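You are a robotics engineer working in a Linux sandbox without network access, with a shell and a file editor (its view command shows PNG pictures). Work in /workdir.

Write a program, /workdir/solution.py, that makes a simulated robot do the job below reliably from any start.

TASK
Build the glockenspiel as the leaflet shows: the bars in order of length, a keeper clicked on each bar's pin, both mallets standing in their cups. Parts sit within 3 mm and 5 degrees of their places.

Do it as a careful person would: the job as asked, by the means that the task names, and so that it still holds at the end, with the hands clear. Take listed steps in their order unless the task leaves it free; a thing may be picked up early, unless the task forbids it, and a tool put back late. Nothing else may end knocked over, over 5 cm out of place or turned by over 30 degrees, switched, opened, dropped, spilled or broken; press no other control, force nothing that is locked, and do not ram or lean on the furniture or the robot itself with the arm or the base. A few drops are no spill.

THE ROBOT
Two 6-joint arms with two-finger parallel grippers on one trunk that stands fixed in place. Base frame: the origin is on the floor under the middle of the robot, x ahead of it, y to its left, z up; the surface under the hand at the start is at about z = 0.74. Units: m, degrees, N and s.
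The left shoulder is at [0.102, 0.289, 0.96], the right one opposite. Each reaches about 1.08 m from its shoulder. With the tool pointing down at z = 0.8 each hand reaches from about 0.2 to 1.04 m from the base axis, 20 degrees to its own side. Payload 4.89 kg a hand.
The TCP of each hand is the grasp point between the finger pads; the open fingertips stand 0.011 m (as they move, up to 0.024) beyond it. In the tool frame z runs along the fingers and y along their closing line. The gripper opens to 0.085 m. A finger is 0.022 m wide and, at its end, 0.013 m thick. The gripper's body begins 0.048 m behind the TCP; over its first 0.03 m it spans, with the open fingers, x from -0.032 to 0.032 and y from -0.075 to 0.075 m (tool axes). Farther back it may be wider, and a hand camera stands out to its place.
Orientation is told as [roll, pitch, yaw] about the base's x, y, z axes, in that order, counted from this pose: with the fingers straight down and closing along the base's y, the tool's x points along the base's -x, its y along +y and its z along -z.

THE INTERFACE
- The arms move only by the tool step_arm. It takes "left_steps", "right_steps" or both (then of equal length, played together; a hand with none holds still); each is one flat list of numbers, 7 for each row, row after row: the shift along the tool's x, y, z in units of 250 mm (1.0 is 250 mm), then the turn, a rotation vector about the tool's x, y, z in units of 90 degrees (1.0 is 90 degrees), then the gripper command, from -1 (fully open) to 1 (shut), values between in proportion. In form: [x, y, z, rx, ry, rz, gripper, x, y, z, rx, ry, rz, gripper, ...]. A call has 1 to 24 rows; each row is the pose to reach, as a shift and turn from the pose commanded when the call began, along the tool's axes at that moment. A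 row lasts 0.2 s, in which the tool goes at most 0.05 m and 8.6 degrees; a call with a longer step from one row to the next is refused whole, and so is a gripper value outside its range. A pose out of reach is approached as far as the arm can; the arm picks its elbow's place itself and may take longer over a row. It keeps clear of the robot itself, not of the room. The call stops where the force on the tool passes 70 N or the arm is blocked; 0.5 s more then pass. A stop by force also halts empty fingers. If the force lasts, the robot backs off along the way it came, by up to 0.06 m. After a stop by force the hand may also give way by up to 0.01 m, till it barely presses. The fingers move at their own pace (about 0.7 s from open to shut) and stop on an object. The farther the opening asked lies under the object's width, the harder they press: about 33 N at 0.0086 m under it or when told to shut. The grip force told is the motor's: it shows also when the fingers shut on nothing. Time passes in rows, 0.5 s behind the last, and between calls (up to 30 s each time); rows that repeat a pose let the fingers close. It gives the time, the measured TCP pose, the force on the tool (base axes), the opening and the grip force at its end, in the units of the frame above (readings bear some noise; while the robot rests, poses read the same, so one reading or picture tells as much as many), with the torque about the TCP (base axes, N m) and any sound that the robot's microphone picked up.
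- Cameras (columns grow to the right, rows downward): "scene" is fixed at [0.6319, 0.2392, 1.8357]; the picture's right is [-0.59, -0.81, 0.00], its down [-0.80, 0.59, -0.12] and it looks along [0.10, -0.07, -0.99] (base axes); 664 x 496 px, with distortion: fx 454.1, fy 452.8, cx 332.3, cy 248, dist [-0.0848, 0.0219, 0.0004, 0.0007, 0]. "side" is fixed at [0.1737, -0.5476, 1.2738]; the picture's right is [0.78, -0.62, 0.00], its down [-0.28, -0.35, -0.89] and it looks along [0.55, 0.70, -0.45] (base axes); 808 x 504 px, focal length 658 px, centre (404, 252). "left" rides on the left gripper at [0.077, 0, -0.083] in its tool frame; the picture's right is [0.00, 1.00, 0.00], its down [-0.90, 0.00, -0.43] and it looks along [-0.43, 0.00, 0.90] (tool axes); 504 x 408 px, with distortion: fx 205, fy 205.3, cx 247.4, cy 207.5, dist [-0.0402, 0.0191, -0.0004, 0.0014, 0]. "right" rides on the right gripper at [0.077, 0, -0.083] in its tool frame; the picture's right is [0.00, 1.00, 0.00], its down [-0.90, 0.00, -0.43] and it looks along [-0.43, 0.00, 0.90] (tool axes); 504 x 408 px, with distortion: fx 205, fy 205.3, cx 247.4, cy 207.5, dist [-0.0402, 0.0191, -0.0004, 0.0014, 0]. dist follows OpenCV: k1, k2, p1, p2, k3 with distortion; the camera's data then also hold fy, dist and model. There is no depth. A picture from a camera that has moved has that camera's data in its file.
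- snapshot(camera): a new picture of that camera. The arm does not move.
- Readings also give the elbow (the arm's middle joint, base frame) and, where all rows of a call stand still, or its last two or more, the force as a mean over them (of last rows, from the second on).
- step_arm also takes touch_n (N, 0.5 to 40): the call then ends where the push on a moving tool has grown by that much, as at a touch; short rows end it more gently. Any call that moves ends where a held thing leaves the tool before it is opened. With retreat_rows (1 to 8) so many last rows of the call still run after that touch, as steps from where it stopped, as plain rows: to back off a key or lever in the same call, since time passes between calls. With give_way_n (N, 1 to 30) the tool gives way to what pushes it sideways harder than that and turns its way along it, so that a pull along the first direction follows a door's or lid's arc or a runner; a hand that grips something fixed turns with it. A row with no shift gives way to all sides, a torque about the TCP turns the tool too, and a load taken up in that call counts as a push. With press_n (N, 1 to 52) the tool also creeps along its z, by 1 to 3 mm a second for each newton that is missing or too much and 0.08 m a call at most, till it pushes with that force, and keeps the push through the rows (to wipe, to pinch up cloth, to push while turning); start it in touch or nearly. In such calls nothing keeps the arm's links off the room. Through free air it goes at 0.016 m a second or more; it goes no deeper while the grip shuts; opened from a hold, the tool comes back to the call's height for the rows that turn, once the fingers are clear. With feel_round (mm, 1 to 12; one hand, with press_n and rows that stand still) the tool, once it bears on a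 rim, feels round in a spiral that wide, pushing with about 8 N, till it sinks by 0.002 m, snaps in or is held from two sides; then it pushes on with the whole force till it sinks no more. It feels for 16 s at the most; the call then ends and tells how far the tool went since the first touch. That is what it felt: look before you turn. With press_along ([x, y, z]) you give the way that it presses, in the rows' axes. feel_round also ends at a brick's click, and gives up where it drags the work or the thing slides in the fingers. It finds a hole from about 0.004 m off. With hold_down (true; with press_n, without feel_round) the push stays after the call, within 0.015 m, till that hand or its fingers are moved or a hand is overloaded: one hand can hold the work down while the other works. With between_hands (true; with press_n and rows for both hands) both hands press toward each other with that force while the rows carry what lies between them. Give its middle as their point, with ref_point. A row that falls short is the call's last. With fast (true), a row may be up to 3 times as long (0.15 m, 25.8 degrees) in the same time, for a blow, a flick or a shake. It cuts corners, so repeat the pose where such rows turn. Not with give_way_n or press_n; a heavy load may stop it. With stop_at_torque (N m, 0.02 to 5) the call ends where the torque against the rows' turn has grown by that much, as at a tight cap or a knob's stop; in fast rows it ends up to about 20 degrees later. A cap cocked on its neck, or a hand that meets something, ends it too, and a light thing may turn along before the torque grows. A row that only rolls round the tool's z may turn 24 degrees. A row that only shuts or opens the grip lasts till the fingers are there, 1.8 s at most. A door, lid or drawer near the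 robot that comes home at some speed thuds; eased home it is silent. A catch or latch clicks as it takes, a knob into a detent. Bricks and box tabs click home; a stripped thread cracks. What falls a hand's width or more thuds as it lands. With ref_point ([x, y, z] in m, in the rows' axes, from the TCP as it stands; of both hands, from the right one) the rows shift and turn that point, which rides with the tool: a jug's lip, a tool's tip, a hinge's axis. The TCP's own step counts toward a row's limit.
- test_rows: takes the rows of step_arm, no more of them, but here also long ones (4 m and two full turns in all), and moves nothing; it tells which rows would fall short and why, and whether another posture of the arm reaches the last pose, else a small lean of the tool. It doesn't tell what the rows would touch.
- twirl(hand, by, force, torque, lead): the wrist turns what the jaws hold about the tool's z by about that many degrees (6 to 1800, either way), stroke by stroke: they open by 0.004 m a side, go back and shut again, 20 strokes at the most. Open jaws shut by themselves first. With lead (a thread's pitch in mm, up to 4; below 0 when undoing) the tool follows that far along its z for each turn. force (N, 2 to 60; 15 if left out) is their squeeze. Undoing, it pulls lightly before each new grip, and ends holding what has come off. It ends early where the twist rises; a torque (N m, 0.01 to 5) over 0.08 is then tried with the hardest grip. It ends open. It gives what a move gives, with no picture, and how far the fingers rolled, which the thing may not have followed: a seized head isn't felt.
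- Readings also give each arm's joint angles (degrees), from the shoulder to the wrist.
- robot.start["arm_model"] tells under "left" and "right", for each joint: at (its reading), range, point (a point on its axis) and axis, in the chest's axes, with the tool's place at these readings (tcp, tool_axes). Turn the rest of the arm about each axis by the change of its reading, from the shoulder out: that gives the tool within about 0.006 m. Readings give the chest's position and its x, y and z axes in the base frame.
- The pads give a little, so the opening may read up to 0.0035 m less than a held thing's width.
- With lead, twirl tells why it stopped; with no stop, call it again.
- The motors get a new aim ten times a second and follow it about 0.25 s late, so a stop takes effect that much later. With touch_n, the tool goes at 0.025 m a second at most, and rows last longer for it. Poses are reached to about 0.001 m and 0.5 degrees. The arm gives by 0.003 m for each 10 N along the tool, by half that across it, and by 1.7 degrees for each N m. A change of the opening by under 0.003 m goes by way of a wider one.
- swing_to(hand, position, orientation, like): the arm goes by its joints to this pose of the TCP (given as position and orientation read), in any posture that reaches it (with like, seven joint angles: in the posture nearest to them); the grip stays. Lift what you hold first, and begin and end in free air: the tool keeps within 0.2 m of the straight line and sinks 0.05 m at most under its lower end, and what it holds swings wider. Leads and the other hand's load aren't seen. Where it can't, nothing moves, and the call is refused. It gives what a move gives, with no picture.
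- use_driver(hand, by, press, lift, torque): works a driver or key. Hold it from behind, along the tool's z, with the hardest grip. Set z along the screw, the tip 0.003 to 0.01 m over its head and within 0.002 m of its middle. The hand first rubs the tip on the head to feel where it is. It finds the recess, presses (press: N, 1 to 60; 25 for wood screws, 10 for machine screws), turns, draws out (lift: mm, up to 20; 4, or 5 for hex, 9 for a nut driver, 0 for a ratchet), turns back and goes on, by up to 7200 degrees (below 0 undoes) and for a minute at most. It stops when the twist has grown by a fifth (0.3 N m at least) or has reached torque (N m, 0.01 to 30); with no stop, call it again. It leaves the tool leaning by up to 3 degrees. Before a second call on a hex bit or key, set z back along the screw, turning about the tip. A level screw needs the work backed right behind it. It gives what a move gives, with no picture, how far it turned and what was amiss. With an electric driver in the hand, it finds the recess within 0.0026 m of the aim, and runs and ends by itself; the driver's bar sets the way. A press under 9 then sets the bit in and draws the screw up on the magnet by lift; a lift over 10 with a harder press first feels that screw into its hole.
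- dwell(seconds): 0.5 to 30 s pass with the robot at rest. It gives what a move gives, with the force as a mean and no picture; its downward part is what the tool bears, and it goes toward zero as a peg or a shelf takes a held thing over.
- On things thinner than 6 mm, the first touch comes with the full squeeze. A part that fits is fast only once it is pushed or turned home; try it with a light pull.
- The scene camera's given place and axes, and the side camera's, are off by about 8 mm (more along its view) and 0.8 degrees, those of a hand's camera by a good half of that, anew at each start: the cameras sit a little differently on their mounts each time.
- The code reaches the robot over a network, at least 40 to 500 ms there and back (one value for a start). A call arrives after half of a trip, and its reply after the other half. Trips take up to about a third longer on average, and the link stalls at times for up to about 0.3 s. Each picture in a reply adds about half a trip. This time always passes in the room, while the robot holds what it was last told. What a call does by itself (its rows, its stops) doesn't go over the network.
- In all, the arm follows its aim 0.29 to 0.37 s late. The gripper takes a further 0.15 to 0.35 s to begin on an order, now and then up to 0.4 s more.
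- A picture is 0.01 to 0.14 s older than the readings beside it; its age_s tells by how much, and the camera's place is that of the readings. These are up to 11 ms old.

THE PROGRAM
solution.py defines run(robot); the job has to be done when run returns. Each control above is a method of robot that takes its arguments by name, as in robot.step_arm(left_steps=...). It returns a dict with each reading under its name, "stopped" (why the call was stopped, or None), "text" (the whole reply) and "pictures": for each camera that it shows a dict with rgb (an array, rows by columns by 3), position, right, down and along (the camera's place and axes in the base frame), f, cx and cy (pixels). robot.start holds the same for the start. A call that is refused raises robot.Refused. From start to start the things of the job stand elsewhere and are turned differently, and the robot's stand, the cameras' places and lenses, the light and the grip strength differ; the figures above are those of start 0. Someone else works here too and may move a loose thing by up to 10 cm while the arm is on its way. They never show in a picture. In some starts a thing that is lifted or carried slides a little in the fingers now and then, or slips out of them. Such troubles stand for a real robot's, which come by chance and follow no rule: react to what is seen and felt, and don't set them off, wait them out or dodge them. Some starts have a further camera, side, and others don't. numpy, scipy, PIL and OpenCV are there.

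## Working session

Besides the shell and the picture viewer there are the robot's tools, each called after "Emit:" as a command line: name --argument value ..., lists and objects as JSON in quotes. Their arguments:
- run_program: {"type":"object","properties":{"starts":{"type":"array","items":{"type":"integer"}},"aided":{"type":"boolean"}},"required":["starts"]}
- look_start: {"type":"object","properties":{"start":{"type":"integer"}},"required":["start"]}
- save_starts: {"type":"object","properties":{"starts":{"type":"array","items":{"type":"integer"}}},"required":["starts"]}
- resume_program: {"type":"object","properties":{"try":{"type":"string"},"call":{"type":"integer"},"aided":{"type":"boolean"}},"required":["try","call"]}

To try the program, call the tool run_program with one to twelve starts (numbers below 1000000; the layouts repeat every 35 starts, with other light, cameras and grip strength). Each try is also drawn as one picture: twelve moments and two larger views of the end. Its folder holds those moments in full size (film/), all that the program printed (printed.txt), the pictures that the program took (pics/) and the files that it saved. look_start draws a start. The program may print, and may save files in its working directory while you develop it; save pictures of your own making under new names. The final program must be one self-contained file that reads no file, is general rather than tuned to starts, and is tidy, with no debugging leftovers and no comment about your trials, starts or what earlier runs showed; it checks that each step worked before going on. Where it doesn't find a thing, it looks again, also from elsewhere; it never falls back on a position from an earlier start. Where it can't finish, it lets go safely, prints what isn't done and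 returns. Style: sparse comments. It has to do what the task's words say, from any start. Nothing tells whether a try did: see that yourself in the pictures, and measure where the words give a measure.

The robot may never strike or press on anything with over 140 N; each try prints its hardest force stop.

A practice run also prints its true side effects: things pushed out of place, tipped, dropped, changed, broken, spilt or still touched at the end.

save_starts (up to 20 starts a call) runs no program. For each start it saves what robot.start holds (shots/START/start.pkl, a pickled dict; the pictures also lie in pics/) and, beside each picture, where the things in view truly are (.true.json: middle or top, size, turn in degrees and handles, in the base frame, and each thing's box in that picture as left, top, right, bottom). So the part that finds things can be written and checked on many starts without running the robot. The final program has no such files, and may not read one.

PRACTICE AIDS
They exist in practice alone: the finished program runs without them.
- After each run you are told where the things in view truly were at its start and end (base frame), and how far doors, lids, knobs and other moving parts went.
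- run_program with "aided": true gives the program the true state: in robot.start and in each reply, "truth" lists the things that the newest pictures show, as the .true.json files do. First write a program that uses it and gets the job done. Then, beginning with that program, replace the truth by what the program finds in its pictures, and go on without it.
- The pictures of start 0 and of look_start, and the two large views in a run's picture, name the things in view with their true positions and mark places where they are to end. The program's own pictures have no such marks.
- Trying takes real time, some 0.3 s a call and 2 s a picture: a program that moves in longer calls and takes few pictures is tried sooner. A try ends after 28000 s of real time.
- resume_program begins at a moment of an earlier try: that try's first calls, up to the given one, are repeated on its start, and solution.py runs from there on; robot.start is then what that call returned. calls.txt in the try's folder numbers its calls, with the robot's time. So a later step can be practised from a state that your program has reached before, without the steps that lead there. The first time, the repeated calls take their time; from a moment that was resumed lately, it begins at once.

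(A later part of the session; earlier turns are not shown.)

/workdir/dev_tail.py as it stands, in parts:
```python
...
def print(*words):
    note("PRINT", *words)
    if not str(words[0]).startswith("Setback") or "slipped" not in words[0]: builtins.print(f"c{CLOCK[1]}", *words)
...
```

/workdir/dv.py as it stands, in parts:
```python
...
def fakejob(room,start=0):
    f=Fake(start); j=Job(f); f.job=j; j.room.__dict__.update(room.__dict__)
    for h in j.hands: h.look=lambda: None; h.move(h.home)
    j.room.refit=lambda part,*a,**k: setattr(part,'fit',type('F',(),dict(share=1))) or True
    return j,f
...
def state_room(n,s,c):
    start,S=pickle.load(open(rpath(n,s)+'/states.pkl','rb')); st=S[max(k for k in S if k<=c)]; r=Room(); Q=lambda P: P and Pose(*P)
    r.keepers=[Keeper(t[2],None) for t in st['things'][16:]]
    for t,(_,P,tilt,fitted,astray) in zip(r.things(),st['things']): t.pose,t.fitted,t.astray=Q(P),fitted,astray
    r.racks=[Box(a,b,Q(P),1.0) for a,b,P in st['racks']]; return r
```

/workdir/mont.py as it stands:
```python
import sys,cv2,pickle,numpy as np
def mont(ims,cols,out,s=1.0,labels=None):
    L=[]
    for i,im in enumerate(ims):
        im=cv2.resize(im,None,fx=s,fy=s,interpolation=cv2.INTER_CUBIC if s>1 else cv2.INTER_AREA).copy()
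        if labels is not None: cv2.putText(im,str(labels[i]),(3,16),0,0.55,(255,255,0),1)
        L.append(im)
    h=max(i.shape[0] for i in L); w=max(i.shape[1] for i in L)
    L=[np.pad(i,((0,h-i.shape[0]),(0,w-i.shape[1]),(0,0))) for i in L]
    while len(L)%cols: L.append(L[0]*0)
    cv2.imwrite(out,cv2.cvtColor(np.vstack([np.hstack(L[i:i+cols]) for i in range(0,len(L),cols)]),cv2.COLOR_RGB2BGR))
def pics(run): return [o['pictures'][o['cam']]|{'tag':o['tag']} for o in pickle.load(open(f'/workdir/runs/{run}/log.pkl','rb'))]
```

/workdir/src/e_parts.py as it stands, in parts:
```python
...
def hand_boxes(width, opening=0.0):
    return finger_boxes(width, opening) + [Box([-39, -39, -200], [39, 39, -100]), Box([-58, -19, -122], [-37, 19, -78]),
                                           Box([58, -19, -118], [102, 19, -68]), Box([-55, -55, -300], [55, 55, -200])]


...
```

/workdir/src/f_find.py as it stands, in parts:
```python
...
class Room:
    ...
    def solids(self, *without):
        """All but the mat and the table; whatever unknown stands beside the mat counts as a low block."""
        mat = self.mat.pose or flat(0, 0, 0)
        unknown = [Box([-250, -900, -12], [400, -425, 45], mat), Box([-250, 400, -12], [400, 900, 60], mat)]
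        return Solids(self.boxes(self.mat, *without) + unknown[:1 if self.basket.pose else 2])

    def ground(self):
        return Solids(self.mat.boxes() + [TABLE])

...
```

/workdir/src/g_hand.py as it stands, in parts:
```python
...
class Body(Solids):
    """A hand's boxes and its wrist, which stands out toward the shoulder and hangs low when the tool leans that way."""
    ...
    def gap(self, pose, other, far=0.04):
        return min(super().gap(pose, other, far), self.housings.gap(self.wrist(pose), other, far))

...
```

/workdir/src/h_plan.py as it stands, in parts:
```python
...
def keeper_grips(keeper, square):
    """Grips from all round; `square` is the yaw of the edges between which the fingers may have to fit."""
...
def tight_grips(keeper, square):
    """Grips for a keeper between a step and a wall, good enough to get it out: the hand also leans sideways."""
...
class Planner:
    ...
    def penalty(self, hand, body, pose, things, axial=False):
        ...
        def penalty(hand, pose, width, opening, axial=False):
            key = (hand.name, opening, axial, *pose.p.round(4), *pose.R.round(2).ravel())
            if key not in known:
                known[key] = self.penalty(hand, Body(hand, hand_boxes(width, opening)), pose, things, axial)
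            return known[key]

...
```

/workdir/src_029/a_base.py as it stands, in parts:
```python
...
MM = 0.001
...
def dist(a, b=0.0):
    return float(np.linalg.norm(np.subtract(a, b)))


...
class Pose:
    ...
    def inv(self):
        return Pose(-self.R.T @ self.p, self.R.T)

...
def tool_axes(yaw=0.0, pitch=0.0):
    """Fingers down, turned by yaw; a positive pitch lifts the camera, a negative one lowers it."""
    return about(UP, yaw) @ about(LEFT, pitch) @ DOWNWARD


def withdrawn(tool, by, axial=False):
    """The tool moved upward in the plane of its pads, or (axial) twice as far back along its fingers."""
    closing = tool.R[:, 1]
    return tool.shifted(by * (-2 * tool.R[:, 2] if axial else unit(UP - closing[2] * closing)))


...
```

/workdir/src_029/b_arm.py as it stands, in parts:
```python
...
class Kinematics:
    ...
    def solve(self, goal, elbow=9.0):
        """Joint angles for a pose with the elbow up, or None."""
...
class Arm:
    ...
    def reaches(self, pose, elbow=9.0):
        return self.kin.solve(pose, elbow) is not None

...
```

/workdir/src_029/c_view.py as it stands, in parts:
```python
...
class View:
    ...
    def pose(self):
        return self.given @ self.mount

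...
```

```bash
cd /workdir; grep -E "keeper True|pre keeper|PRINT|plan keeper|stage|drag" runs/031_start33/notes.txt | cut -c1-190 | head -60; python3 - <<'E'
exec(open('dv.py').read())
r=state_room(31,33,200); print(r.mat.pose,r.basket.pose,r.leaflet.pose)
for k in r.keepers: print(k.pose, r.mat.pose.inv()(k.pose.p))
E
```

```text
c76 t168 v26 PRINT Setback: the red bar slipped out.
c206 t387 v57 keeper True <[891.8 144.8 758. ] [0. 0. 0.]> [[0.73 0 0] [0.53 180 0] [0.46 90 -43] [0.45 90 42]] 0.9552
c206 t387 v57 plan keeper left 0.1667 <[891.8 144.8 778.8] [-0.  0.  0.]v> <[752.1 454.7 831.4] [90.  0.  0.]v>
c208 t392 v58 pre keeper 0.9118 <[0.2 0.  0. ] [0. 0. 0.]>
c213 t399 v58 PRINT Setback: the fingers missed the keeper.
c221 t417 v62 keeper True <[890.6 233.8 758. ] [0. 0. 0.]> [[0.73 0 0] [0.53 180 0] [0.49 90 -45] [0.45 90 46]] 0.9552
c221 t417 v62 plan keeper left 0.1667 <[890.6 233.8 778.8] [-0.  0.  0.]v> <[752.1 454.7 831.4] [90.  0.  0.]v>
c223 t421 v63 pre keeper 0.9118 <[ 0.6 -0.   0. ] [0. 0. 0.]>
c237 t450 v66 keeper True <[975.5  89.8 746. ] [0. 0. 0.]> [[0.73 0 0] [0.55 90 -44] [0.53 180 0] [0.52 90 133]] 0.9388
c237 t450 v66 plan keeper left 8.342 <[974.6  89.8 769.1] [ -0. -20.   0.]v> <[749.9 420.6 833.6] [ 90. -20.   0.]v>
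c239 t456 v67 pre keeper 0.8636 <[-0.2 -0.1  0. ] [0. 0. 0.]>
c244 t465 v67 PRINT Setback: the keeper slipped out.
c252 t482 v71 keeper True <[972.2  69.4 746.5] [-82.5   0.    0. ]> [[0.78 90 -83] [0.67 90 98] [0.52 45 -110] [0.5 45 -120]] 0.9286
c252 t482 v71 PRINT Setback: no hand gets at a keeper.
c256 t500 v73 keeper True <[927.7 352.7 758. ] [0. 0. 0.]> [[0.74 0 0] [0.54 180 0] [0.46 90 -47] [0.45 90 41]] 0.9552
c256 t500 v73 plan keeper left 0.1667 <[927.7 352.7 778.8] [-0.  0.  0.]v> <[749.9 421.6 831.3] [90.  0.  0.]v>
c258 t504 v74 pre keeper 0.9118 <[0.6 0.1 0. ] [0. 0. 0.]>
c274 t536 v77 keeper True <[987.3 309.7 746. ] [0. 0. 0.]> [[0.7 0 0] [0.52 90 135] [0.5 180 0] [0.49 90 -139]] 0.9552
c274 t536 v77 plan keeper left 2.995 <[983.3 309.7 768.3] [ -0. -10.   0.]v> <[748.2 384.4 832.7] [ 90. -10.   0.]v>
c276 t541 v78 pre keeper 0.9143 <[0.3 0.  0. ] [0. 0. 0.]>
c291 t570 v81 keeper True <[851.1 511.8 758. ] [0. 0. 0.]> [[0.68 0 0] [0.5 90 -46] [0.48 180 0] [0.46 90 133]] 0.9403
c291 t570 v81 plan keeper left 1 <[851.1 511.8 778.8] [75.  0.  0.]v> <[746.4 355.1 831.2] [90.  0.  0.]v>
c293 t576 v82 pre keeper 0.9091 <[-0.5 -0.   0. ] [0. 0. 0.]>
c307 t603 v85 keeper True <[930.6 530.3 746.5] [88.9  0.   0. ]> [[0.76 90 89] [0.74 90 -92] [0.56 45 105] [0.56 45 108]] 0.9355
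c307 t603 v85 drag <[930.6 530.3 746.5] [88.9  0.   0. ]> <[930.6 524.3 777.3] [90.  0.  0.]v> <[900.6 524.3 777.3] [90.  0.  0.]v>
c311 t620 v85 dragged <[901.9 525.9 775.4] [89.9  0.1 -0.1]v> [3.  0.1 3.9]
c316 t632 v87 keeper True <[919.4 530.8 746.5] [89.2  0.   0. ]> [[0.83 90 89] [0.78 90 -90] [0.62 90 -179] [0.57 90 0]] 0.9535
c316 t632 v87 stage left 49.57 <[919.4 526.8 769.1] [ 90. -20.  -0.]v> <[830.9 173.5 782.7] [-0.  0.  0.]v>
c319 t644 v88 pre keeper 0.6667 <[-0.5  0.2  0. ] [0. 0. 0.]>
c324 t654 v88 PRINT Setback: the keeper slipped out.
c332 t671 v92 keeper True <[878.3 415.7 758.5] [30.4  0.   0. ]> [[0.71 90 30] [0.7 90 31] [0.56 90 -148] [0.56 90 -152]] 0.9552
c332 t671 v92 stage left 21.13 <[885.1 419.6 780.3] [-150.  -10.    0.]v> <[880.9 191.6 775.1] [90. 61.  0.]v>
c335 t687 v93 pre keeper 0.9143 <[-0.  -0.2  0. ] [0. 0. 0.]>
c348 t720 v95 keeper True <[881. 175. 758.] [0. 0. 0.]> [[0.75 0 0] [0.55 180 0] [0.46 90 43] [0.45 90 -43]] 0.9552
c348 t720 v95 plan keeper left 0.1667 <[881.  175.  778.8] [-0.  0.  0.]v> <[744.8 322.3 831.3] [90.  0.  0.]v>
c350 t725 v96 pre keeper 0.9091 <[0.5 0.  0. ] [0. 0. 0.]>
c355 t734 v96 PRINT Setback: the keeper slipped out.
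c363 t752 v100 keeper True <[838.2 214.2 758. ] [0. 0. 0.]> [[0.76 0 0] [0.56 180 0] [0.47 90 45] [0.47 90 -45]] 0.9552
c363 t752 v100 plan keeper left 0.1667 <[838.2 214.2 778.8] [-0.  0.  0.]v> <[744.8 322.3 831.3] [90.  0.  0.]v>
c365 t757 v101 pre keeper 0.9143 <[ 0.5 -0.3  0. ] [0. 0. 0.]>
c392 t815 v108 keeper True <[1004.3  498.9  746. ] [0. 0. 0.]> [[0.78 0 0] [0.64 180 0] [0.5 90 -145] [0.47 90 137]] 0.9552
c392 t815 v108 plan keeper left 9.356 <[1000.1  491.6  769.1] [ 60. -20.  -0.]v> <[742.9 281.1 833.6] [ 90. -20.   0.]v>
c395 t825 v109 pre keeper 0.9143 <[-0.3  0.2  0. ] [0. 0. 0.]>
c410 t853 v112 keeper True <[958.2 528.7 746. ] [0. 0. 0.]> [[0.74 0 0] [0.55 90 54] [0.54 180 0] [0.52 90 -128]] 0.9508
c410 t853 v112 plan keeper left 5.845 <[958.2 528.8 768.3] [ 90. -10.  -0.]v> <[741.4 256.3 832.7] [ 90. -10.   0.]v>
c413 t861 v113 pre keeper 0.875 <[-0.5  0.   0. ] [0. 0. 0.]>
c429 t896 v116 keeper True <[972.4  69.1 746.5] [-83.5   0.    0. ]> [[0.81 90 -83] [0.66 90 96] [0.49 90 -175] [0.49 90 5]] 0.94
c429 t896 v116 PRINT Setback: no hand gets at a keeper.
c452 t953 v126 keeper True <[972.3  69.2 746.5] [-83.   0.   0.]> [[0.78 90 -83] [0.63 90 97] [0.55 0 0] [0.5 90 5]] 0.9
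c452 t953 v126 PRINT Setback: no hand gets at a keeper.
c540 t1167 v164 keeper True <[972.4  69.3 746.5] [-83.2   0.    0. ]> [[0.67 90 -83] [0.66 90 97] [0.59 0 0] [0.46 45 7]] 0.8864
c540 t1167 v164 PRINT Setback: no hand gets at a keeper.
c597 t1303 v188 keeper True <[972.4  69.9 746.5] [95.2  0.   0. ]> [[0.74 90 95] [0.52 90 3] [0.47 90 -178] [0.46 90 -86]] 0.9184
c597 t1303 v188 PRINT Setback: no hand gets at a keeper.
c677 t1482 v224 keeper True <[972.5  69.2 746.5] [-83.5   0.    0. ]> [[0.67 90 -84] [0.67 90 97] [0.56 0 0] [0.46 45 8]] 0.8636
c677 t1482 v224 PRINT Setback: no hand gets at a keeper.
c737 t1626 v250 keeper True <[972.2  69.7 746.5] [96.6  0.   0. ]> [[0.67 90 97] [0.53 90 6] [0.49 90 -84] [0.48 90 -176]] 0.9184
c737 t1626 v250 PRINT Setback: no hand gets at a keeper.
c819 t1814 v286 keeper True <[972.4  69.5 746.5] [-82.8   0.    0. ]> [[0.66 90 -83] [0.59 90 94] [0.57 0 0] [0.48 90 -70]] 0.8182
c819 t1814 v286 PRINT Setback: no hand gets at a keeper.
<[790.9 143.5 752. ] [-0.  0.  0.]> <[840.9 693.4 740. ] [0.1 0.  0. ]> <[1052.6  170.4  740. ] [2.8 0.  0. ]>
<[851.2 511.4 758. ] [0. 0. 0.]> [0.0603 0.3679 0.006 ]
<[892.  145.3 758. ] [0. 0. 0.]> [0.1012 0.0018 0.006 ]
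<[930.6 529.3 746. ] [0. 0. 0.]> [ 0.1397  0.3857 -0.006 ]
<[956.7 527.8 746. ] [0. 0. 0.]> [ 0.1658  0.3843 -0.006 ]
<[927.8 353.1 758. ] [0. 0. 0.]> [0.1369 0.2096 0.006 ]
<[1003.1  498.6  746. ] [0. 0. 0.]> [ 0.2122  0.355  -0.006 ]
<[977.4  89.9 746. ] [0. 0. 0.]> [ 0.1865 -0.0536 -0.006 ]
<[986.9 310.  746. ] [0. 0. 0.]> [ 0.196   0.1664 -0.006 ]
```

```bash
cd /workdir && cat t8b.py; cat > t24.py <<'E'
exec(open('dv.py').read())
r=state_room(31,33,429); j,f=fakejob(r,33); room=j.room
k=min(room.keepers,key=lambda k:dist(k.pose.p,[0.972,0.069,0.746])); print(k.pose,k.tilt)
things=room.solids(k); h=j.hands[1]; out=[]
for g in [*keeper_grips(k,0),*tight_grips(k,0)]:
    P=k.pose@g.tool; B=Body(h,hand_boxes(g.width,g.opening))
    if B.gap(P,room.ground())>0.9*MM and B.gap(P,things)>0.2*MM:
        q=h.kin.solve(P,0); out.append((round(g.cost),P,None if q is None else q[2].round(1),h.reaches(withdrawn(P,0.03)),j.planner.penalty(h,B,P,things,g.axial)))
out.sort(key=lambda o:-(o[2] or 0))
for o in out[:10]: print(o)
print(len(out))
for p in (0,-5,-10,-15,-20): print(p,h.kin.solve(Pose([0.975,0.069,0.768],tool_axes(0,p)),0))
E
python3 t24.py
```

```text
from dv import *
import multiprocessing as mp
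r=state_room(27,14,290); j,f=fakejob(r,14); r=j.room; r.keepers[:]=[k for k in r.keepers if k.fitted]
F=r.frame.pose; M=r.mat.pose
def job(a):
    x,y,tilt,yaw=a; k=Keeper(tilt,None)
    z=MAT_Z if r.mat.boxes()[0].covers(np.array([x,y,0])) else TABLE_Z
    k.pose=flat(x,y,z+k.height,yaw)
    if Solids(k.boxes()).gap(Pose(UP*MM),Solids(r.boxes()))<0: return '#'
    G=sorted([*keeper_grips(k,M.yaw),*tight_grips(k,M.yaw)],key=lambda g:g.cost); th=r.solids(); h=j.hands[1]; B={}
    for g in G:
        if g.opening not in B: B[g.opening]=Body(h,hand_boxes(g.width,g.opening))
        if j.planner.penalty(h,B[g.opening],k.pose@g.tool,th,g.axial)<99: return 'a' if g.axial else '.' if g.cost<10 else 'o' if g.cost<15 else 't' if g.cost<28 else 'T'
    return 'X'
for wall in (405,383):
  r.basket.pose=(M@flat(0.047,(wall+145)*MM,0)).at_height(TABLE_Z); print('wall',wall)
  with mp.Pool(2) as P:
    for y in np.arange(wall-8,325 if wall>400 else 310,-5):
        row=[M([x,y*MM,0])[:2] for x in (0.1,0.17,0.182,0.186,0.191,0.197,0.204)]
        print(y,*[''.join(P.map(job,[(*p,tilt,yaw) for p in row])) for tilt,yaw in ((0,0),(90,20))],flush=True)
<[972.4  69.1 746.5] [-83.5   0.    0. ]> 90
(5, <[979.4  69.1 766.8] [0. 0. 0.]>, None, False, inf)
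(10, <[979.4  69.1 766.8] [0. 0. 0.]>, None, False, inf)
(10, <[983.3  69.1 768.3] [ 0. 10. -0.]>, None, False, inf)
(15, <[983.3  69.1 768.3] [ 0. 10. -0.]>, None, False, inf)
(7, <[975.6  69.1 768.3] [  0. -10.   0.]>, None, False, inf)
(12, <[975.6  69.1 768.3] [  0. -10.   0.]>, None, False, inf)
(7, <[979.4  69.1 766.8] [180.   0.   0.]>, None, False, inf)
(12, <[979.4  69.1 766.8] [180.   0.   0.]>, None, False, inf)
(9, <[975.6  69.1 768.3] [180.  10.   0.]>, None, False, inf)
(14, <[975.6  69.1 768.3] [180.  10.   0.]>, None, False, inf)
57
0 None
-5 None
-10 None
-15 [ 13.9934  85.1227   7.706  107.4044  93.5945  13.5592]
-20 [ 14.3067  78.181   24.2947 121.9011  94.8572  13.5007]
```

```bash
cd /workdir && wc -l src/*.py && cat src/h_plan.py
```

```text
   119 src/a_base.py
   128 src/b_arm.py
   104 src/c_view.py
   267 src/d_fit.py
    86 src/d_search.py
   186 src/e_parts.py
   309 src/f_find.py
   178 src/g_hand.py
   270 src/h_plan.py
   575 src/i_job.py
  2222 total
# ---------------------------------------------------------------- choosing grips

class Grip:
    """The tool's pose in a part's frame, with a point of the part `depth` behind the fingertips."""

    def __init__(self, cost, point, R, width, opening, depth, slide=0.0, tolerance=3.2, rolls=((0, 0),), axial=False):
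        self.cost, self.width, self.opening, self.tolerance = cost, width * MM, opening * MM, tolerance * MM
        self.tool = Pose(np.array(point) * MM - R @ [slide * MM, 0, fingertip(self.width) - depth * MM], R)
        self.rolls = rolls  # cost and roll of each way to lay the part down again
        self.axial = axial  # the hand comes along its fingers, not from above

    def corners(self):
        return self.tool([[x * 11 * MM, 0, fingertip(self.width)] for x in (1, -1)])


def depth_for(R, reach, slide=0.0):
    """The depth at which the lowest corner of the fingertips is `reach` under the point."""
    return (reach - 11 * abs(R[2, 0]) - slide * R[2, 0]) / -R[2, 2]


def rail_grips():
    for yaw, pitch, along, opening in itertools.product((0, 180), (10, 0, -15, 25), (45, 20, 0, -25, 70), (26, 21)):
        R = tool_axes(yaw, pitch)
        cost = abs(pitch - 10) / 3 + abs(along - 45) / 4 + (26 - opening)
        yield Grip(cost, [along * np.sign(R[0, 0]), 0, 8], R, 16, opening, depth_for(R, 5.8))


def bar_grips():
    ways = itertools.product((0, 180), (0, -12, -22, 12), (0, -15, 15, -30, 30), (36, 31), (7.3, 4.8))
    for yaw, pitch, along, opening, reach in ways:
        R = tool_axes(yaw, pitch)
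        cost = yaw / 40 + abs(pitch) / 3 + abs(along) / 4 + (36 - opening) + (7.3 - reach)
        yield Grip(cost, [along, 0, 0], R, 26, opening, depth_for(R, reach))


def mallet_grips():
    for pitch, along, opening, reach in itertools.product((45, 52, 38, 60), (45, 50), (26, 19), (12.5, 4.8)):
        R = tool_axes(0, pitch)
        cost = abs(pitch - 47) / 3 + (along - 45) + (26 - opening) + (12.5 - reach)
        yield Grip(cost, [along + (12.5 - reach) / 2, 0, 0], R, 12, opening, depth_for(R, reach))


def ball_grips():
    """Grips from above for a mallet that stands."""
    for yaw in (0, 30, -30):
        yield Grip(abs(yaw) / 10, [190.6, 0, 0], about(LEFT, 90) @ tool_axes(yaw), 21.4, 34, 7)


def loose_grips(part):
    """Grips for a stick that lies anyhow, good enough to lay it on the mat."""
    bar, rail = part.name.endswith("bar"), part.name.endswith("rail")
    end = part.length / MM / 2 - 12
    places = [0, 16.5, 33, *([66, 99, 130, end] if rail else [end] if bar else [])]
    for face in (0, 90, 180, -90):
        lean = wrap(-part.roll() - face)
        width, height = part.section[::-1] if face % 180 else part.section
        if abs(lean) > 58:
            continue
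        for skew in {0, round(np.clip(lean, -12, 12) / 4) * 4, round(np.clip(lean, -24, 24) / 4) * 4}:
            c, s, held = np.cos(np.radians(skew)), abs(np.sin(np.radians(skew))), min(height, 12)
            side = about(AHEAD, face + skew)
            point = part.middle / MM + about(AHEAD, face) @ UP * (height - held) / 2
            tip = np.sign(face) * 25 if bar and face % 180 else 0
            rolls = [(35 * (face == 180) + 35 * (rail and face != 0), tip - face - skew)]
            ways = itertools.product((0, 180), (0, 15, -15, 30), np.union1d(places, np.negative(places)), (10, 5), (1.3, 2.8))
            for yaw, pitch, along, spare, short in ways:
                R = tool_axes(yaw, pitch)
                tilt = angle(part.pose.R @ side @ R[:, 2], -UP)
                cost = tilt / 3 + abs(skew) / 3 + abs(along) / 5 + (10 - spare) + 4 * (face % 180 > 0) + 12 * (short > 2)
                yield Grip(cost, point + along * AHEAD, side @ R, width, width * c + held * s + spare,
                           depth_for(R, (held * c + width * s) / 2 - short), tolerance=3.2 + skew ** 2 / 150, rolls=rolls)


def pin_grips(rail):
    """Grips by a pin: to set a rail up that lies on its side, or to lift one that has no room beside it."""
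    roll, top = rail.roll(), PIN_TOP[rail.colour]
    side = np.sign(roll)
    for x, pitch in itertools.product(PINS[rail.colour][3:-3], (12, 0)):
        cost = abs(x) / 4 + (12 - pitch) / 4
        if 60 < abs(roll) < 125:
            R = about(AHEAD, -90 * side) @ tool_axes(90 * side, -pitch)
            rolls = [(abs(end - 55) / 4, side * (90 - pitch - end)) for end in (55, 61, 48)]
            yield Grip(cost, [x, 0, 25.5], R, 4, 12, depth_for(tool_axes(0, pitch), 5.5), rolls=rolls)
        for yaw in (90, -90, 0, 180) if abs(roll) < 30 and not pitch else ():
            yield Grip(18 + cost, [x, 0, top], tool_axes(yaw), 4, 11, top - 14.5)


def flip_grips(bar):
    """Slanting grips for a bar that lies on its face."""
    for yaw, pitch, spare in itertools.product((0, 180), (45, 38, 52, -32), (10, 5)):
        R = tool_axes(yaw, pitch)
        along = np.sign(R[0, 2]) * (45 - bar.length / MM / 2)
        yield Grip(abs(abs(pitch) - 45) / 4 + (10 - spare), [along, 0, -6], about(AHEAD, 180) @ R, 26, 26 + spare,
                   depth_for(R, 4.8), rolls=None)


def flip_way(bar, grip):
    """The bar's far end stands on the mat, just past upright, and the bar pivots down between the pads."""
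    pinch = max(grip.corners(), key=lambda corner: corner[2]) * [1, 0, 0] + bar.middle
    lever = bar.length / 2 - np.sign(grip.tool.R[0, 2]) * pinch[0]
    pitch, way = np.degrees(np.arcsin(-grip.tool.R[2, 0])), []
    for k in np.linspace(1, 0, 7):
        R = about(LEFT, 15 + k * (90 - abs(pitch))) @ tool_axes(180 * (pitch > 0))
        point = about(LEFT, -75 * k) @ AHEAD * lever - AHEAD * (bar.length / 2 + 0.02 * k)
        pose = Pose(point - R @ grip.tool.inv()(pinch), R)
        way.append(pose.raised(max(0.0, 3 * MM - Solids(hand_boxes(grip.width)).lowest(pose))))
    return way


def stick_ways(part, grip):
    """Ways to lay a stick on the mat, as costs and tool poses."""
    if grip.rolls is None:
        yield 0, flip_way(part, grip)
    for cost, roll in grip.rolls or ():
        pose = Pose(R=about(AHEAD, roll)) @ Pose(-part.middle)
        tool = pose.raised(-Solids(part.bulk).lowest(pose)) @ grip.tool
        fall = max(0.0, 1.25 * MM - Solids(hand_boxes(grip.width + 0.012)[1::4]).lowest(tool))
        if fall < 8 * MM:
            yield cost + fall / MM, [tool.raised(fall)]


def keeper_grips(keeper, square):
    """Grips from all round; `square` is the yaw of the edges between which the fingers may have to fit."""
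    upright = keeper.tilt % 180 == 0
    ways = itertools.product(range(0, 360, 15), (0, 10, -10, 20, -20, 30, -30, 45, -40), (0, 4, -4, 7, -7), (24, 19))
    for yaw, pitch, slide, opening in ways:
        yaw += square - keeper.pose.yaw
        R = tool_axes(yaw, pitch)
        depth = depth_for(R, keeper.height / MM - 2.2, slide)
        askew = 0 if upright else abs(wrap(yaw, 90))
        if depth > (-0.5 if upright else 0.8) and (opening > 19 or askew < 8):
            cost = abs(pitch) / 6 + abs(slide) / 1.5 + 2 * max(0, 2.5 - depth) + askew ** 2 / 60 + (24 - opening)
            cost += abs(wrap(keeper.pose.yaw + yaw)) / 90
            for axial in (False, True)[:1 + (abs(pitch) >= 20)]:
                yield Grip(cost + 8 * axial, [0, 0, 0], R, 13, opening, depth, slide, axial=axial)


def tight_grips(keeper, square):
    """Grips for a keeper between a step and a wall, good enough to get it out: the hand also leans sideways."""
    leans = [(0, pitch) for pitch in (0, 7, -7, 12, -12)] + [(lean, 0) for lean in (5, -5, 10, -10)]
    for yaw, (lean, pitch), slide in itertools.product(range(0, 360, 90), leans, np.arange(-9, 9.1, 1.5)):
        yaw += square - keeper.pose.yaw
        R = tool_axes(yaw, pitch) @ about(AHEAD, lean)
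        askew = 0 if keeper.tilt % 180 == 0 else abs(wrap(yaw, 90))
        opening = 17.5 + askew / 10
        reach = keeper.height / MM - 1.6 - (opening / 2 + 13) * abs(R[2, 1])
        cost = 15 + abs(lean) + abs(pitch) / 6 + slide ** 2 / 12 + abs(wrap(keeper.pose.yaw + yaw)) / 90
        yield Grip(cost, [0, 0, 0], R, 13, opening, depth_for(R, reach, slide), slide, tolerance=3.2 + askew / 20)


def keeper_ways(keeper, grip):
    """Ways to set a keeper down, the cheaper the fewer moves it takes from there."""
    for pitch in (0, 20, -20, 35, -38, 45, 54, 61):
        turn = tool_axes(0, pitch) @ grip.tool.R.T
        tilt, under = angle(turn @ keeper.axis, UP), -(keeper.points @ turn[2]).min()
        fall = max(0.5 * MM, 1.6 * MM - (grip.corners() @ turn[2]).min() - under)
        moves = max(0, tilt - 12) / 50 if tilt < 30 else 1.3 if 60 < tilt < 122 else 2.4
        if fall < 6 * MM:
            yield 25 * moves + 1.5 * fall / MM + abs(pitch) / 20, [Pose(UP * (under + fall), turn) @ grip.tool]


class Plan:
    def __init__(self, hand, grip, site, way, spread):
        self.hand, self.grip, self.site, self.way, self.opening = hand, grip, site, way, grip.width + spread


class Planner:
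    """Finds the cheapest hand, grip and goal that keep the hand clear and within reach."""

    def __init__(self, room, hands):
        self.room, self.hands = room, hands
        self.failed = []  # tool poses at which a grip went wrong

    def penalty(self, hand, body, pose, things, axial=False):
        if body.gap(pose, self.room.ground()) < 0.9 * MM or body.lowest(pose) < TABLE_Z:
            return np.inf
        gap = np.inf
        for height in (0, 0.012, 0.03, 0.06):
            gap = min(gap, body.gap(withdrawn(pose, min(height, 0.03), axial).raised(max(0.0, height - 0.03)), things))
            if gap < 0.2 * MM:
                return np.inf
        q, over = hand.kin.solve(pose, 14), withdrawn(pose, 0.03, axial)
        if q is None or not hand.reaches(over) or not hand.reaches(over.at_height(max(0.86, over.p[2] + 0.01))):
            return np.inf
        failures = sum(same(pose.nudged([0, 0, 0, 0, 0, turn]), other, 0.012, 28) for other in self.failed for turn in (0, np.pi))
        return 1.5 * max(0.0, 4 - gap / MM) ** 2 + max(0.0, 30 - q[2]) / 4 + 15 * failures

    def plan(self, part, grips, sites, ways=None, spread=6 * MM, limit=200.0, ignore=None):
        """Sites come with their costs; `ways` gives the costs and tool poses there for a grip."""
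        things = self.room.solids(part, ignore)
        holders = [hand for hand in self.hands if hand.load is part]
        busy = max(self.hands, key=lambda hand: dist(hand.aim.p, hand.home.p))
        sites, best, known = sorted(sites, key=lambda s: s[0]), (limit, None), {}

        def penalty(hand, pose, width, opening, axial=False):
            key = (hand.name, opening, axial, *pose.p.round(4), *pose.R.round(2).ravel())
            if key not in known:
                known[key] = self.penalty(hand, Body(hand, hand_boxes(width, opening)), pose, things, axial)
            return known[key]

        for grip in sorted(grips, key=lambda grip: grip.cost) if sites else ():
            for hand in holders or self.hands:
                cost = grip.cost + 4 * (hand is not busy)
                if not holders and cost + sites[0][0] < best[0]:
                    cost += penalty(hand, part.pose @ grip.tool, grip.width, grip.opening, grip.axial)
                if cost + sites[0][0] >= best[0]:
                    continue
                for (effort, way), (extra, site) in itertools.product(ways(part, grip) if ways else [(0, [grip.tool])], sites):
                    total = cost + effort + extra
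                    for pose in way:
                        if total < best[0]:
                            total += penalty(hand, site @ pose, grip.width, grip.width + spread) / len(way)
                    if total < best[0]:
                        best = (total, Plan(hand, grip, site, [site @ pose for pose in way], spread))
        self.cost = best[0]
        return best[1]

    def free_sites(self, part, near):
        """Clear places on the mat, close to a point and to where both hands reach."""
        room, half = self.room, getattr(part, "length", 0.0) / 2
        spots = grid(np.arange(-144, 145, 18), np.arange(-330, 331, 30), 0) * MM
        yaws = np.array([0, 45, -45, 90, -90, 135, -135, 180])
        ways = np.c_[np.cos(np.radians(yaws)), np.sin(np.radians(yaws)), 0 * yaws]
        lines = spots[:, None, None] + ways[:, None] * np.linspace(-half, half, 11 if half else 1)[:, None]
        points = room.mat.pose(lines)
        clear = np.min([box.distance(points) for box in room.boxes(part, room.mat)], axis=(0, 3))
        clear = np.minimum(clear, ([0.19, 0.39] - np.abs(lines[..., :2])).min((2, 3)))
        spots = room.mat.pose(spots)
        far = 25 * np.linalg.norm(spots[:, :2] - [0.8, 0.12], axis=1) + 8 * np.linalg.norm(spots[:, :2] - near[:2], axis=1)
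        cost, chosen = far[:, None] + 150 * np.maximum(0.055 - clear, 0) + np.abs(yaws) / 60, []
        for i, k in zip(*np.unravel_index(np.argsort(cost, axis=None), cost.shape)):
            if clear[i, k] > 0.019 and sum(k == m for _, m in chosen) < 4 and all(
                    k != m or dist(spots[i], spots[j]) > 0.05 for j, m in chosen):
                chosen.append((i, k))
        return [(cost[i, k], flat(*spots[i], yaws[k] + room.mat.pose.yaw)) for i, k in chosen]

    def shove(self, part):
        """A hand and the two ends of a push, with shut fingers, that moves a stick along its length."""
        things, load = self.room.solids(part), Solids(part.boxes())
        middle, best = part.pose(part.middle), (np.inf, None)
        for hand, sign, yaw, length in itertools.product(self.hands, (1, -1), (0, 180), (0.11, 0.075, 0.04)):
            way = sign * unit(part.pose.R[:, 0] * [1, 1, 0])
            end = middle - sign * part.pose.R[:, 0] * part.length / 2
            start = Pose(end - 0.018 * way + UP * (fingertip(0.0) - 1.3 * MM), tool_axes(bearing(way) + yaw))
            stop = start.shifted(way * (length + 7 * MM))
            gaps = [load.gap(Pose(way * length * k), things) for k in (0, 0.25, 0.5, 0.75, 1)]
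            if min(gaps) > min(gaps[0], 0) - MM and self.room.mat.boxes()[0].covers(middle + way * length, -0.02):
                body = Body(hand, hand_boxes(0.0))
                cost = sum(self.penalty(hand, body, pose, things) for pose in (start, stop)) - 400 * length
                best = min(best, (cost, (hand, start, stop)), key=lambda b: b[0])
        return best[1]

    def drag(self, keeper):
        """A hand and the two ends of a stroke that draws a keeper into the open under the shut fingertips."""
        things, spot, best = self.room.solids(keeper), keeper.pose.p, (np.inf, None)
        walls = [box for box in self.room.near(spot, 0.1, keeper) if box.distance(spot) < box.distance(spot - 4 * MM * UP) + MM]
        offsets = grid(*[(0, 3, -3, 6, -6, 8, -8)] * 2, 0) * MM
        for turn in range(0, 360, 45):
            way = 0.03 * about(UP, turn + self.room.mat.pose.yaw) @ AHEAD
            clear = [min([0.04, *(box.distance(spot + k * way) for box in walls)]) for k in (0, 0.3, 0.6, 1)]
            for hand, yaw, offset in itertools.product(self.hands, (90, -90, 0), offsets) if min(clear) >= clear[0] else ():
                cost = 1000 * (dist(offset) - clear[-1])
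                start = Pose(spot + offset + UP * (keeper.height + fingertip(0.0)), tool_axes(yaw + self.room.mat.pose.yaw))
                for pose in (start, start.shifted(way)):
                    if cost < best[0]:
                        cost += self.penalty(hand, Body(hand, hand_boxes(0.0)), pose, things)
                best = min(best, (cost, (hand, start, start.shifted(way))), key=lambda b: b[0])
        return best[1]
```

```bash
cd /workdir && cat t24.py && cat t8b.py && cat dv.py
```

```text
exec(open('dv.py').read())
r=state_room(31,33,429); j,f=fakejob(r,33); room=j.room
k=min(room.keepers,key=lambda k:dist(k.pose.p,[0.972,0.069,0.746])); print(k.pose,k.tilt)
things=room.solids(k); h=j.hands[1]; out=[]
for g in [*keeper_grips(k,0),*tight_grips(k,0)]:
    P=k.pose@g.tool; B=Body(h,hand_boxes(g.width,g.opening))
    if B.gap(P,room.ground())>0.9*MM and B.gap(P,things)>0.2*MM:
        q=h.kin.solve(P,0); out.append((round(g.cost),P,None if q is None else q[2].round(1),h.reaches(withdrawn(P,0.03)),j.planner.penalty(h,B,P,things,g.axial)))
out.sort(key=lambda o:-(o[2] or 0))
for o in out[:10]: print(o)
print(len(out))
for p in (0,-5,-10,-15,-20): print(p,h.kin.solve(Pose([0.975,0.069,0.768],tool_axes(0,p)),0))
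from dv import *
import multiprocessing as mp
r=state_room(27,14,290); j,f=fakejob(r,14); r=j.room; r.keepers[:]=[k for k in r.keepers if k.fitted]
F=r.frame.pose; M=r.mat.pose
def job(a):
    x,y,tilt,yaw=a; k=Keeper(tilt,None)
    z=MAT_Z if r.mat.boxes()[0].covers(np.array([x,y,0])) else TABLE_Z
    k.pose=flat(x,y,z+k.height,yaw)
    if Solids(k.boxes()).gap(Pose(UP*MM),Solids(r.boxes()))<0: return '#'
    G=sorted([*keeper_grips(k,M.yaw),*tight_grips(k,M.yaw)],key=lambda g:g.cost); th=r.solids(); h=j.hands[1]; B={}
    for g in G:
        if g.opening not in B: B[g.opening]=Body(h,hand_boxes(g.width,g.opening))
        if j.planner.penalty(h,B[g.opening],k.pose@g.tool,th,g.axial)<99: return 'a' if g.axial else '.' if g.cost<10 else 'o' if g.cost<15 else 't' if g.cost<28 else 'T'
    return 'X'
for wall in (405,383):
  r.basket.pose=(M@flat(0.047,(wall+145)*MM,0)).at_height(TABLE_Z); print('wall',wall)
  with mp.Pool(2) as P:
    for y in np.arange(wall-8,325 if wall>400 else 310,-5):
        row=[M([x,y*MM,0])[:2] for x in (0.1,0.17,0.182,0.186,0.191,0.197,0.204)]
        print(y,*[''.join(P.map(job,[(*p,tilt,yaw) for p in row])) for tilt,yaw in ((0,0),(90,20))],flush=True)
import pickle,sys,glob,time
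for f in sorted(glob.glob('/workdir/src/[a-z]_*.py')): exec(compile(open(f).read(),f,'exec'))
from mont import mont
np.set_printoptions(suppress=True,precision=4,linewidth=170)
def load(run): return pickle.load(open(f'/workdir/runs/{run}/log.pkl','rb'))
def ps(P): return f"{(P.p*1e3).round(1)} yaw {P.yaw:.2f} tilt {P.tilt:.1f}"
def views(L,cam,mount=Pose(),grey=None):
    V=[]
    for o in L:
        if o['cam']!=cam: continue
        v=View(o['pictures'][cam],mount,tool=Pose(*o['tool'][:2]),fingers=finger_boxes(o['tool'][2])); v.tag=o['tag']; V.append(v)
    g=mat_grey(V[:4]) if grey is None else grey
    for v in V: v.grey=np.float32(g)
    return V
def orth(v,O,ex,ey,nx,ny,res):
    a,b=np.meshgrid((np.arange(nx)-nx//2)*res,(np.arange(ny)-ny//2)*res)
    P=np.array(O)+a[...,None]*np.array(ex)+b[...,None]*np.array(ey)
    uv=v.project(P).astype(np.float32)
    return np.clip(cv2.remap(v.rgb,uv,None,cv2.INTER_CUBIC),0,255).astype(np.uint8)
def draw(v,items,s=3,box=None,hiding=(),gamma=0.8):
    im=cv2.resize(np.clip(255*(v.rgb/255)**gamma,0,255).astype(np.uint8),None,fx=s,fy=s,interpolation=cv2.INTER_CUBIC)
    for shape,pose in items:
        m=Match(v,shape,pose,2,hiding)
        for p,e,w in zip(v.project(pose(m.points)),m.offset,m.weight):
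            c=(0,255,0) if abs(e)<0.7 and w>0.3 else (255,0,255)
            cv2.circle(im,tuple(int(round(a)) for a in (p+0.5)*s-0.5),1,c,-1)
    if box is not None: im=im[max(0,int(box[1]*s)):int(box[3]*s),max(0,int(box[0]*s)):int(box[2]*s)]
    return im
S12=[0,1,3,8,10,16,18,27,28,32,33,34]
def cviews(s,cam):
    p,R,g=pickle.load(open('/workdir/my/M12.pkl','rb'))[s,cam]; return views(load(f'011_start{s}'),cam,Pose(p,R),g)
SLIDE=LYING
Pose.__repr__ = lambda P: f"<{(P.p*1e3).round(1)} {Rotation.from_matrix(P.R if P.R[2,2]>0 else P.R@DOWNWARD).as_euler('ZYX',degrees=True).round(1)}>"
def rpath(n,s=None): return sorted(glob.glob(f'/workdir/runs/{n:03d}_start{"*" if s is None else s}'))[0]
_L={}
def rlog(n,s=None):
    if (n,s) not in _L: _L[n,s]=pickle.load(open(rpath(n,s)+'/log.pkl','rb'))
    return _L[n,s]
def V(n,s,i):
    """i as in the notes: the picture just taken is v{i}"""
    L=rlog(n,s); o=L[i-1]; last=[e for e in L if e['cam']==o['cam']][-1]
    p=dict(o['picture']); p['rgb']=cv2.imdecode(p['rgb'],1)
    v=View(p,Pose(*last['mount']),last['grey'],Pose(*o['tool'][:2]),finger_boxes(o['tool'][2])); v.log=o; return v
def room_at(n,s,i):
    r=Room(); o=rlog(n,s)[i-1]['room']
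    for t,(name,P,tilt,fitted) in zip(r.things(),o):
        t.pose=P and Pose(*P); t.fitted=fitted
    for name,P,tilt,fitted in o[16:]:
        k=Keeper(tilt,P and Pose(*P)); k.fitted=fitted; r.keepers.append(k)
    return r
def crop(v,p,half=22,s=5,gamma=0.6,gain=1.0):
    u=v.project(np.array(p,float)); im=cv2.getRectSubPix(v.rgb,(2*half,2*half),tuple(map(float,u)))
    return cv2.resize(np.uint8(np.clip(255*(gain*im/255)**gamma,0,255)),None,fx=s,fy=s,interpolation=cv2.INTER_CUBIC)
def img(v,gamma=0.85): return np.uint8(np.clip(255*(v.rgb/255)**gamma,0,255))
class Fake:
    """ideal kinematic robot without pictures"""
    def __init__(s,start=0):
        s.start=pickle.load(open(f'/workdir/shots/{start}/start.pkl','rb')); s.r=dict(s.start); s.rows=[]; s.t=0
    def step_arm(s,**k):
        for h in s.job.hands:
            st=k.get(h.name+'_steps')
            if not st: continue
            st=np.reshape(st,(-1,7)); P=[h.aim@Pose(r[:3]*0.25,rot(r[3:6]*np.pi/2)) for r in st]
            for a,b in zip([h.aim]+P,P): assert dist(a.p,b.p)<0.05 and a.turn_to(b)<8.6,(a,b)
            s.rows+=P; s.t+=0.2*len(P)+0.7; p=P[-1]; q=h.kin.solve(p,3); assert q is not None,p
            s.r.update({h.name+'_position':p.p-h.bias,h.name+'_orientation':Rotation.from_matrix(p.R@DOWNWARD).as_euler('xyz',degrees=True),h.name+'_joint angles':np.insert(q,2,0),
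                h.name+'_gripper_width':max(h.opening,h.plan.grip.width if h.plan else 0),'stopped':None,'text':'snap'})
        return s.r
def fakejob(room,start=0):
    f=Fake(start); j=Job(f); f.job=j; j.room.__dict__.update(room.__dict__)
    for h in j.hands: h.look=lambda: None; h.move(h.home)
    j.room.refit=lambda part,*a,**k: setattr(part,'fit',type('F',(),dict(share=1))) or True
    return j,f
def note(*w): print('  ',*[round(x,3) if isinstance(x,float) else x for x in w])
def old_room(n,s,i):
    r=room_at(n,s,17)
    if n<17:
        r.note_racks(); racks=r.racks; r=room_at(n,s,i); r.racks=racks
        for rail in r.rails: rail.pose=rail.turned(rail.pose,90)
    return r
def state_room(n,s,c):
    start,S=pickle.load(open(rpath(n,s)+'/states.pkl','rb')); st=S[max(k for k in S if k<=c)]; r=Room(); Q=lambda P: P and Pose(*P)
    r.keepers=[Keeper(t[2],None) for t in st['things'][16:]]
    for t,(_,P,tilt,fitted,astray) in zip(r.things(),st['things']): t.pose,t.fitted,t.astray=Q(P),fitted,astray
    r.racks=[Box(a,b,Q(P),1.0) for a,b,P in st['racks']]; return r
```

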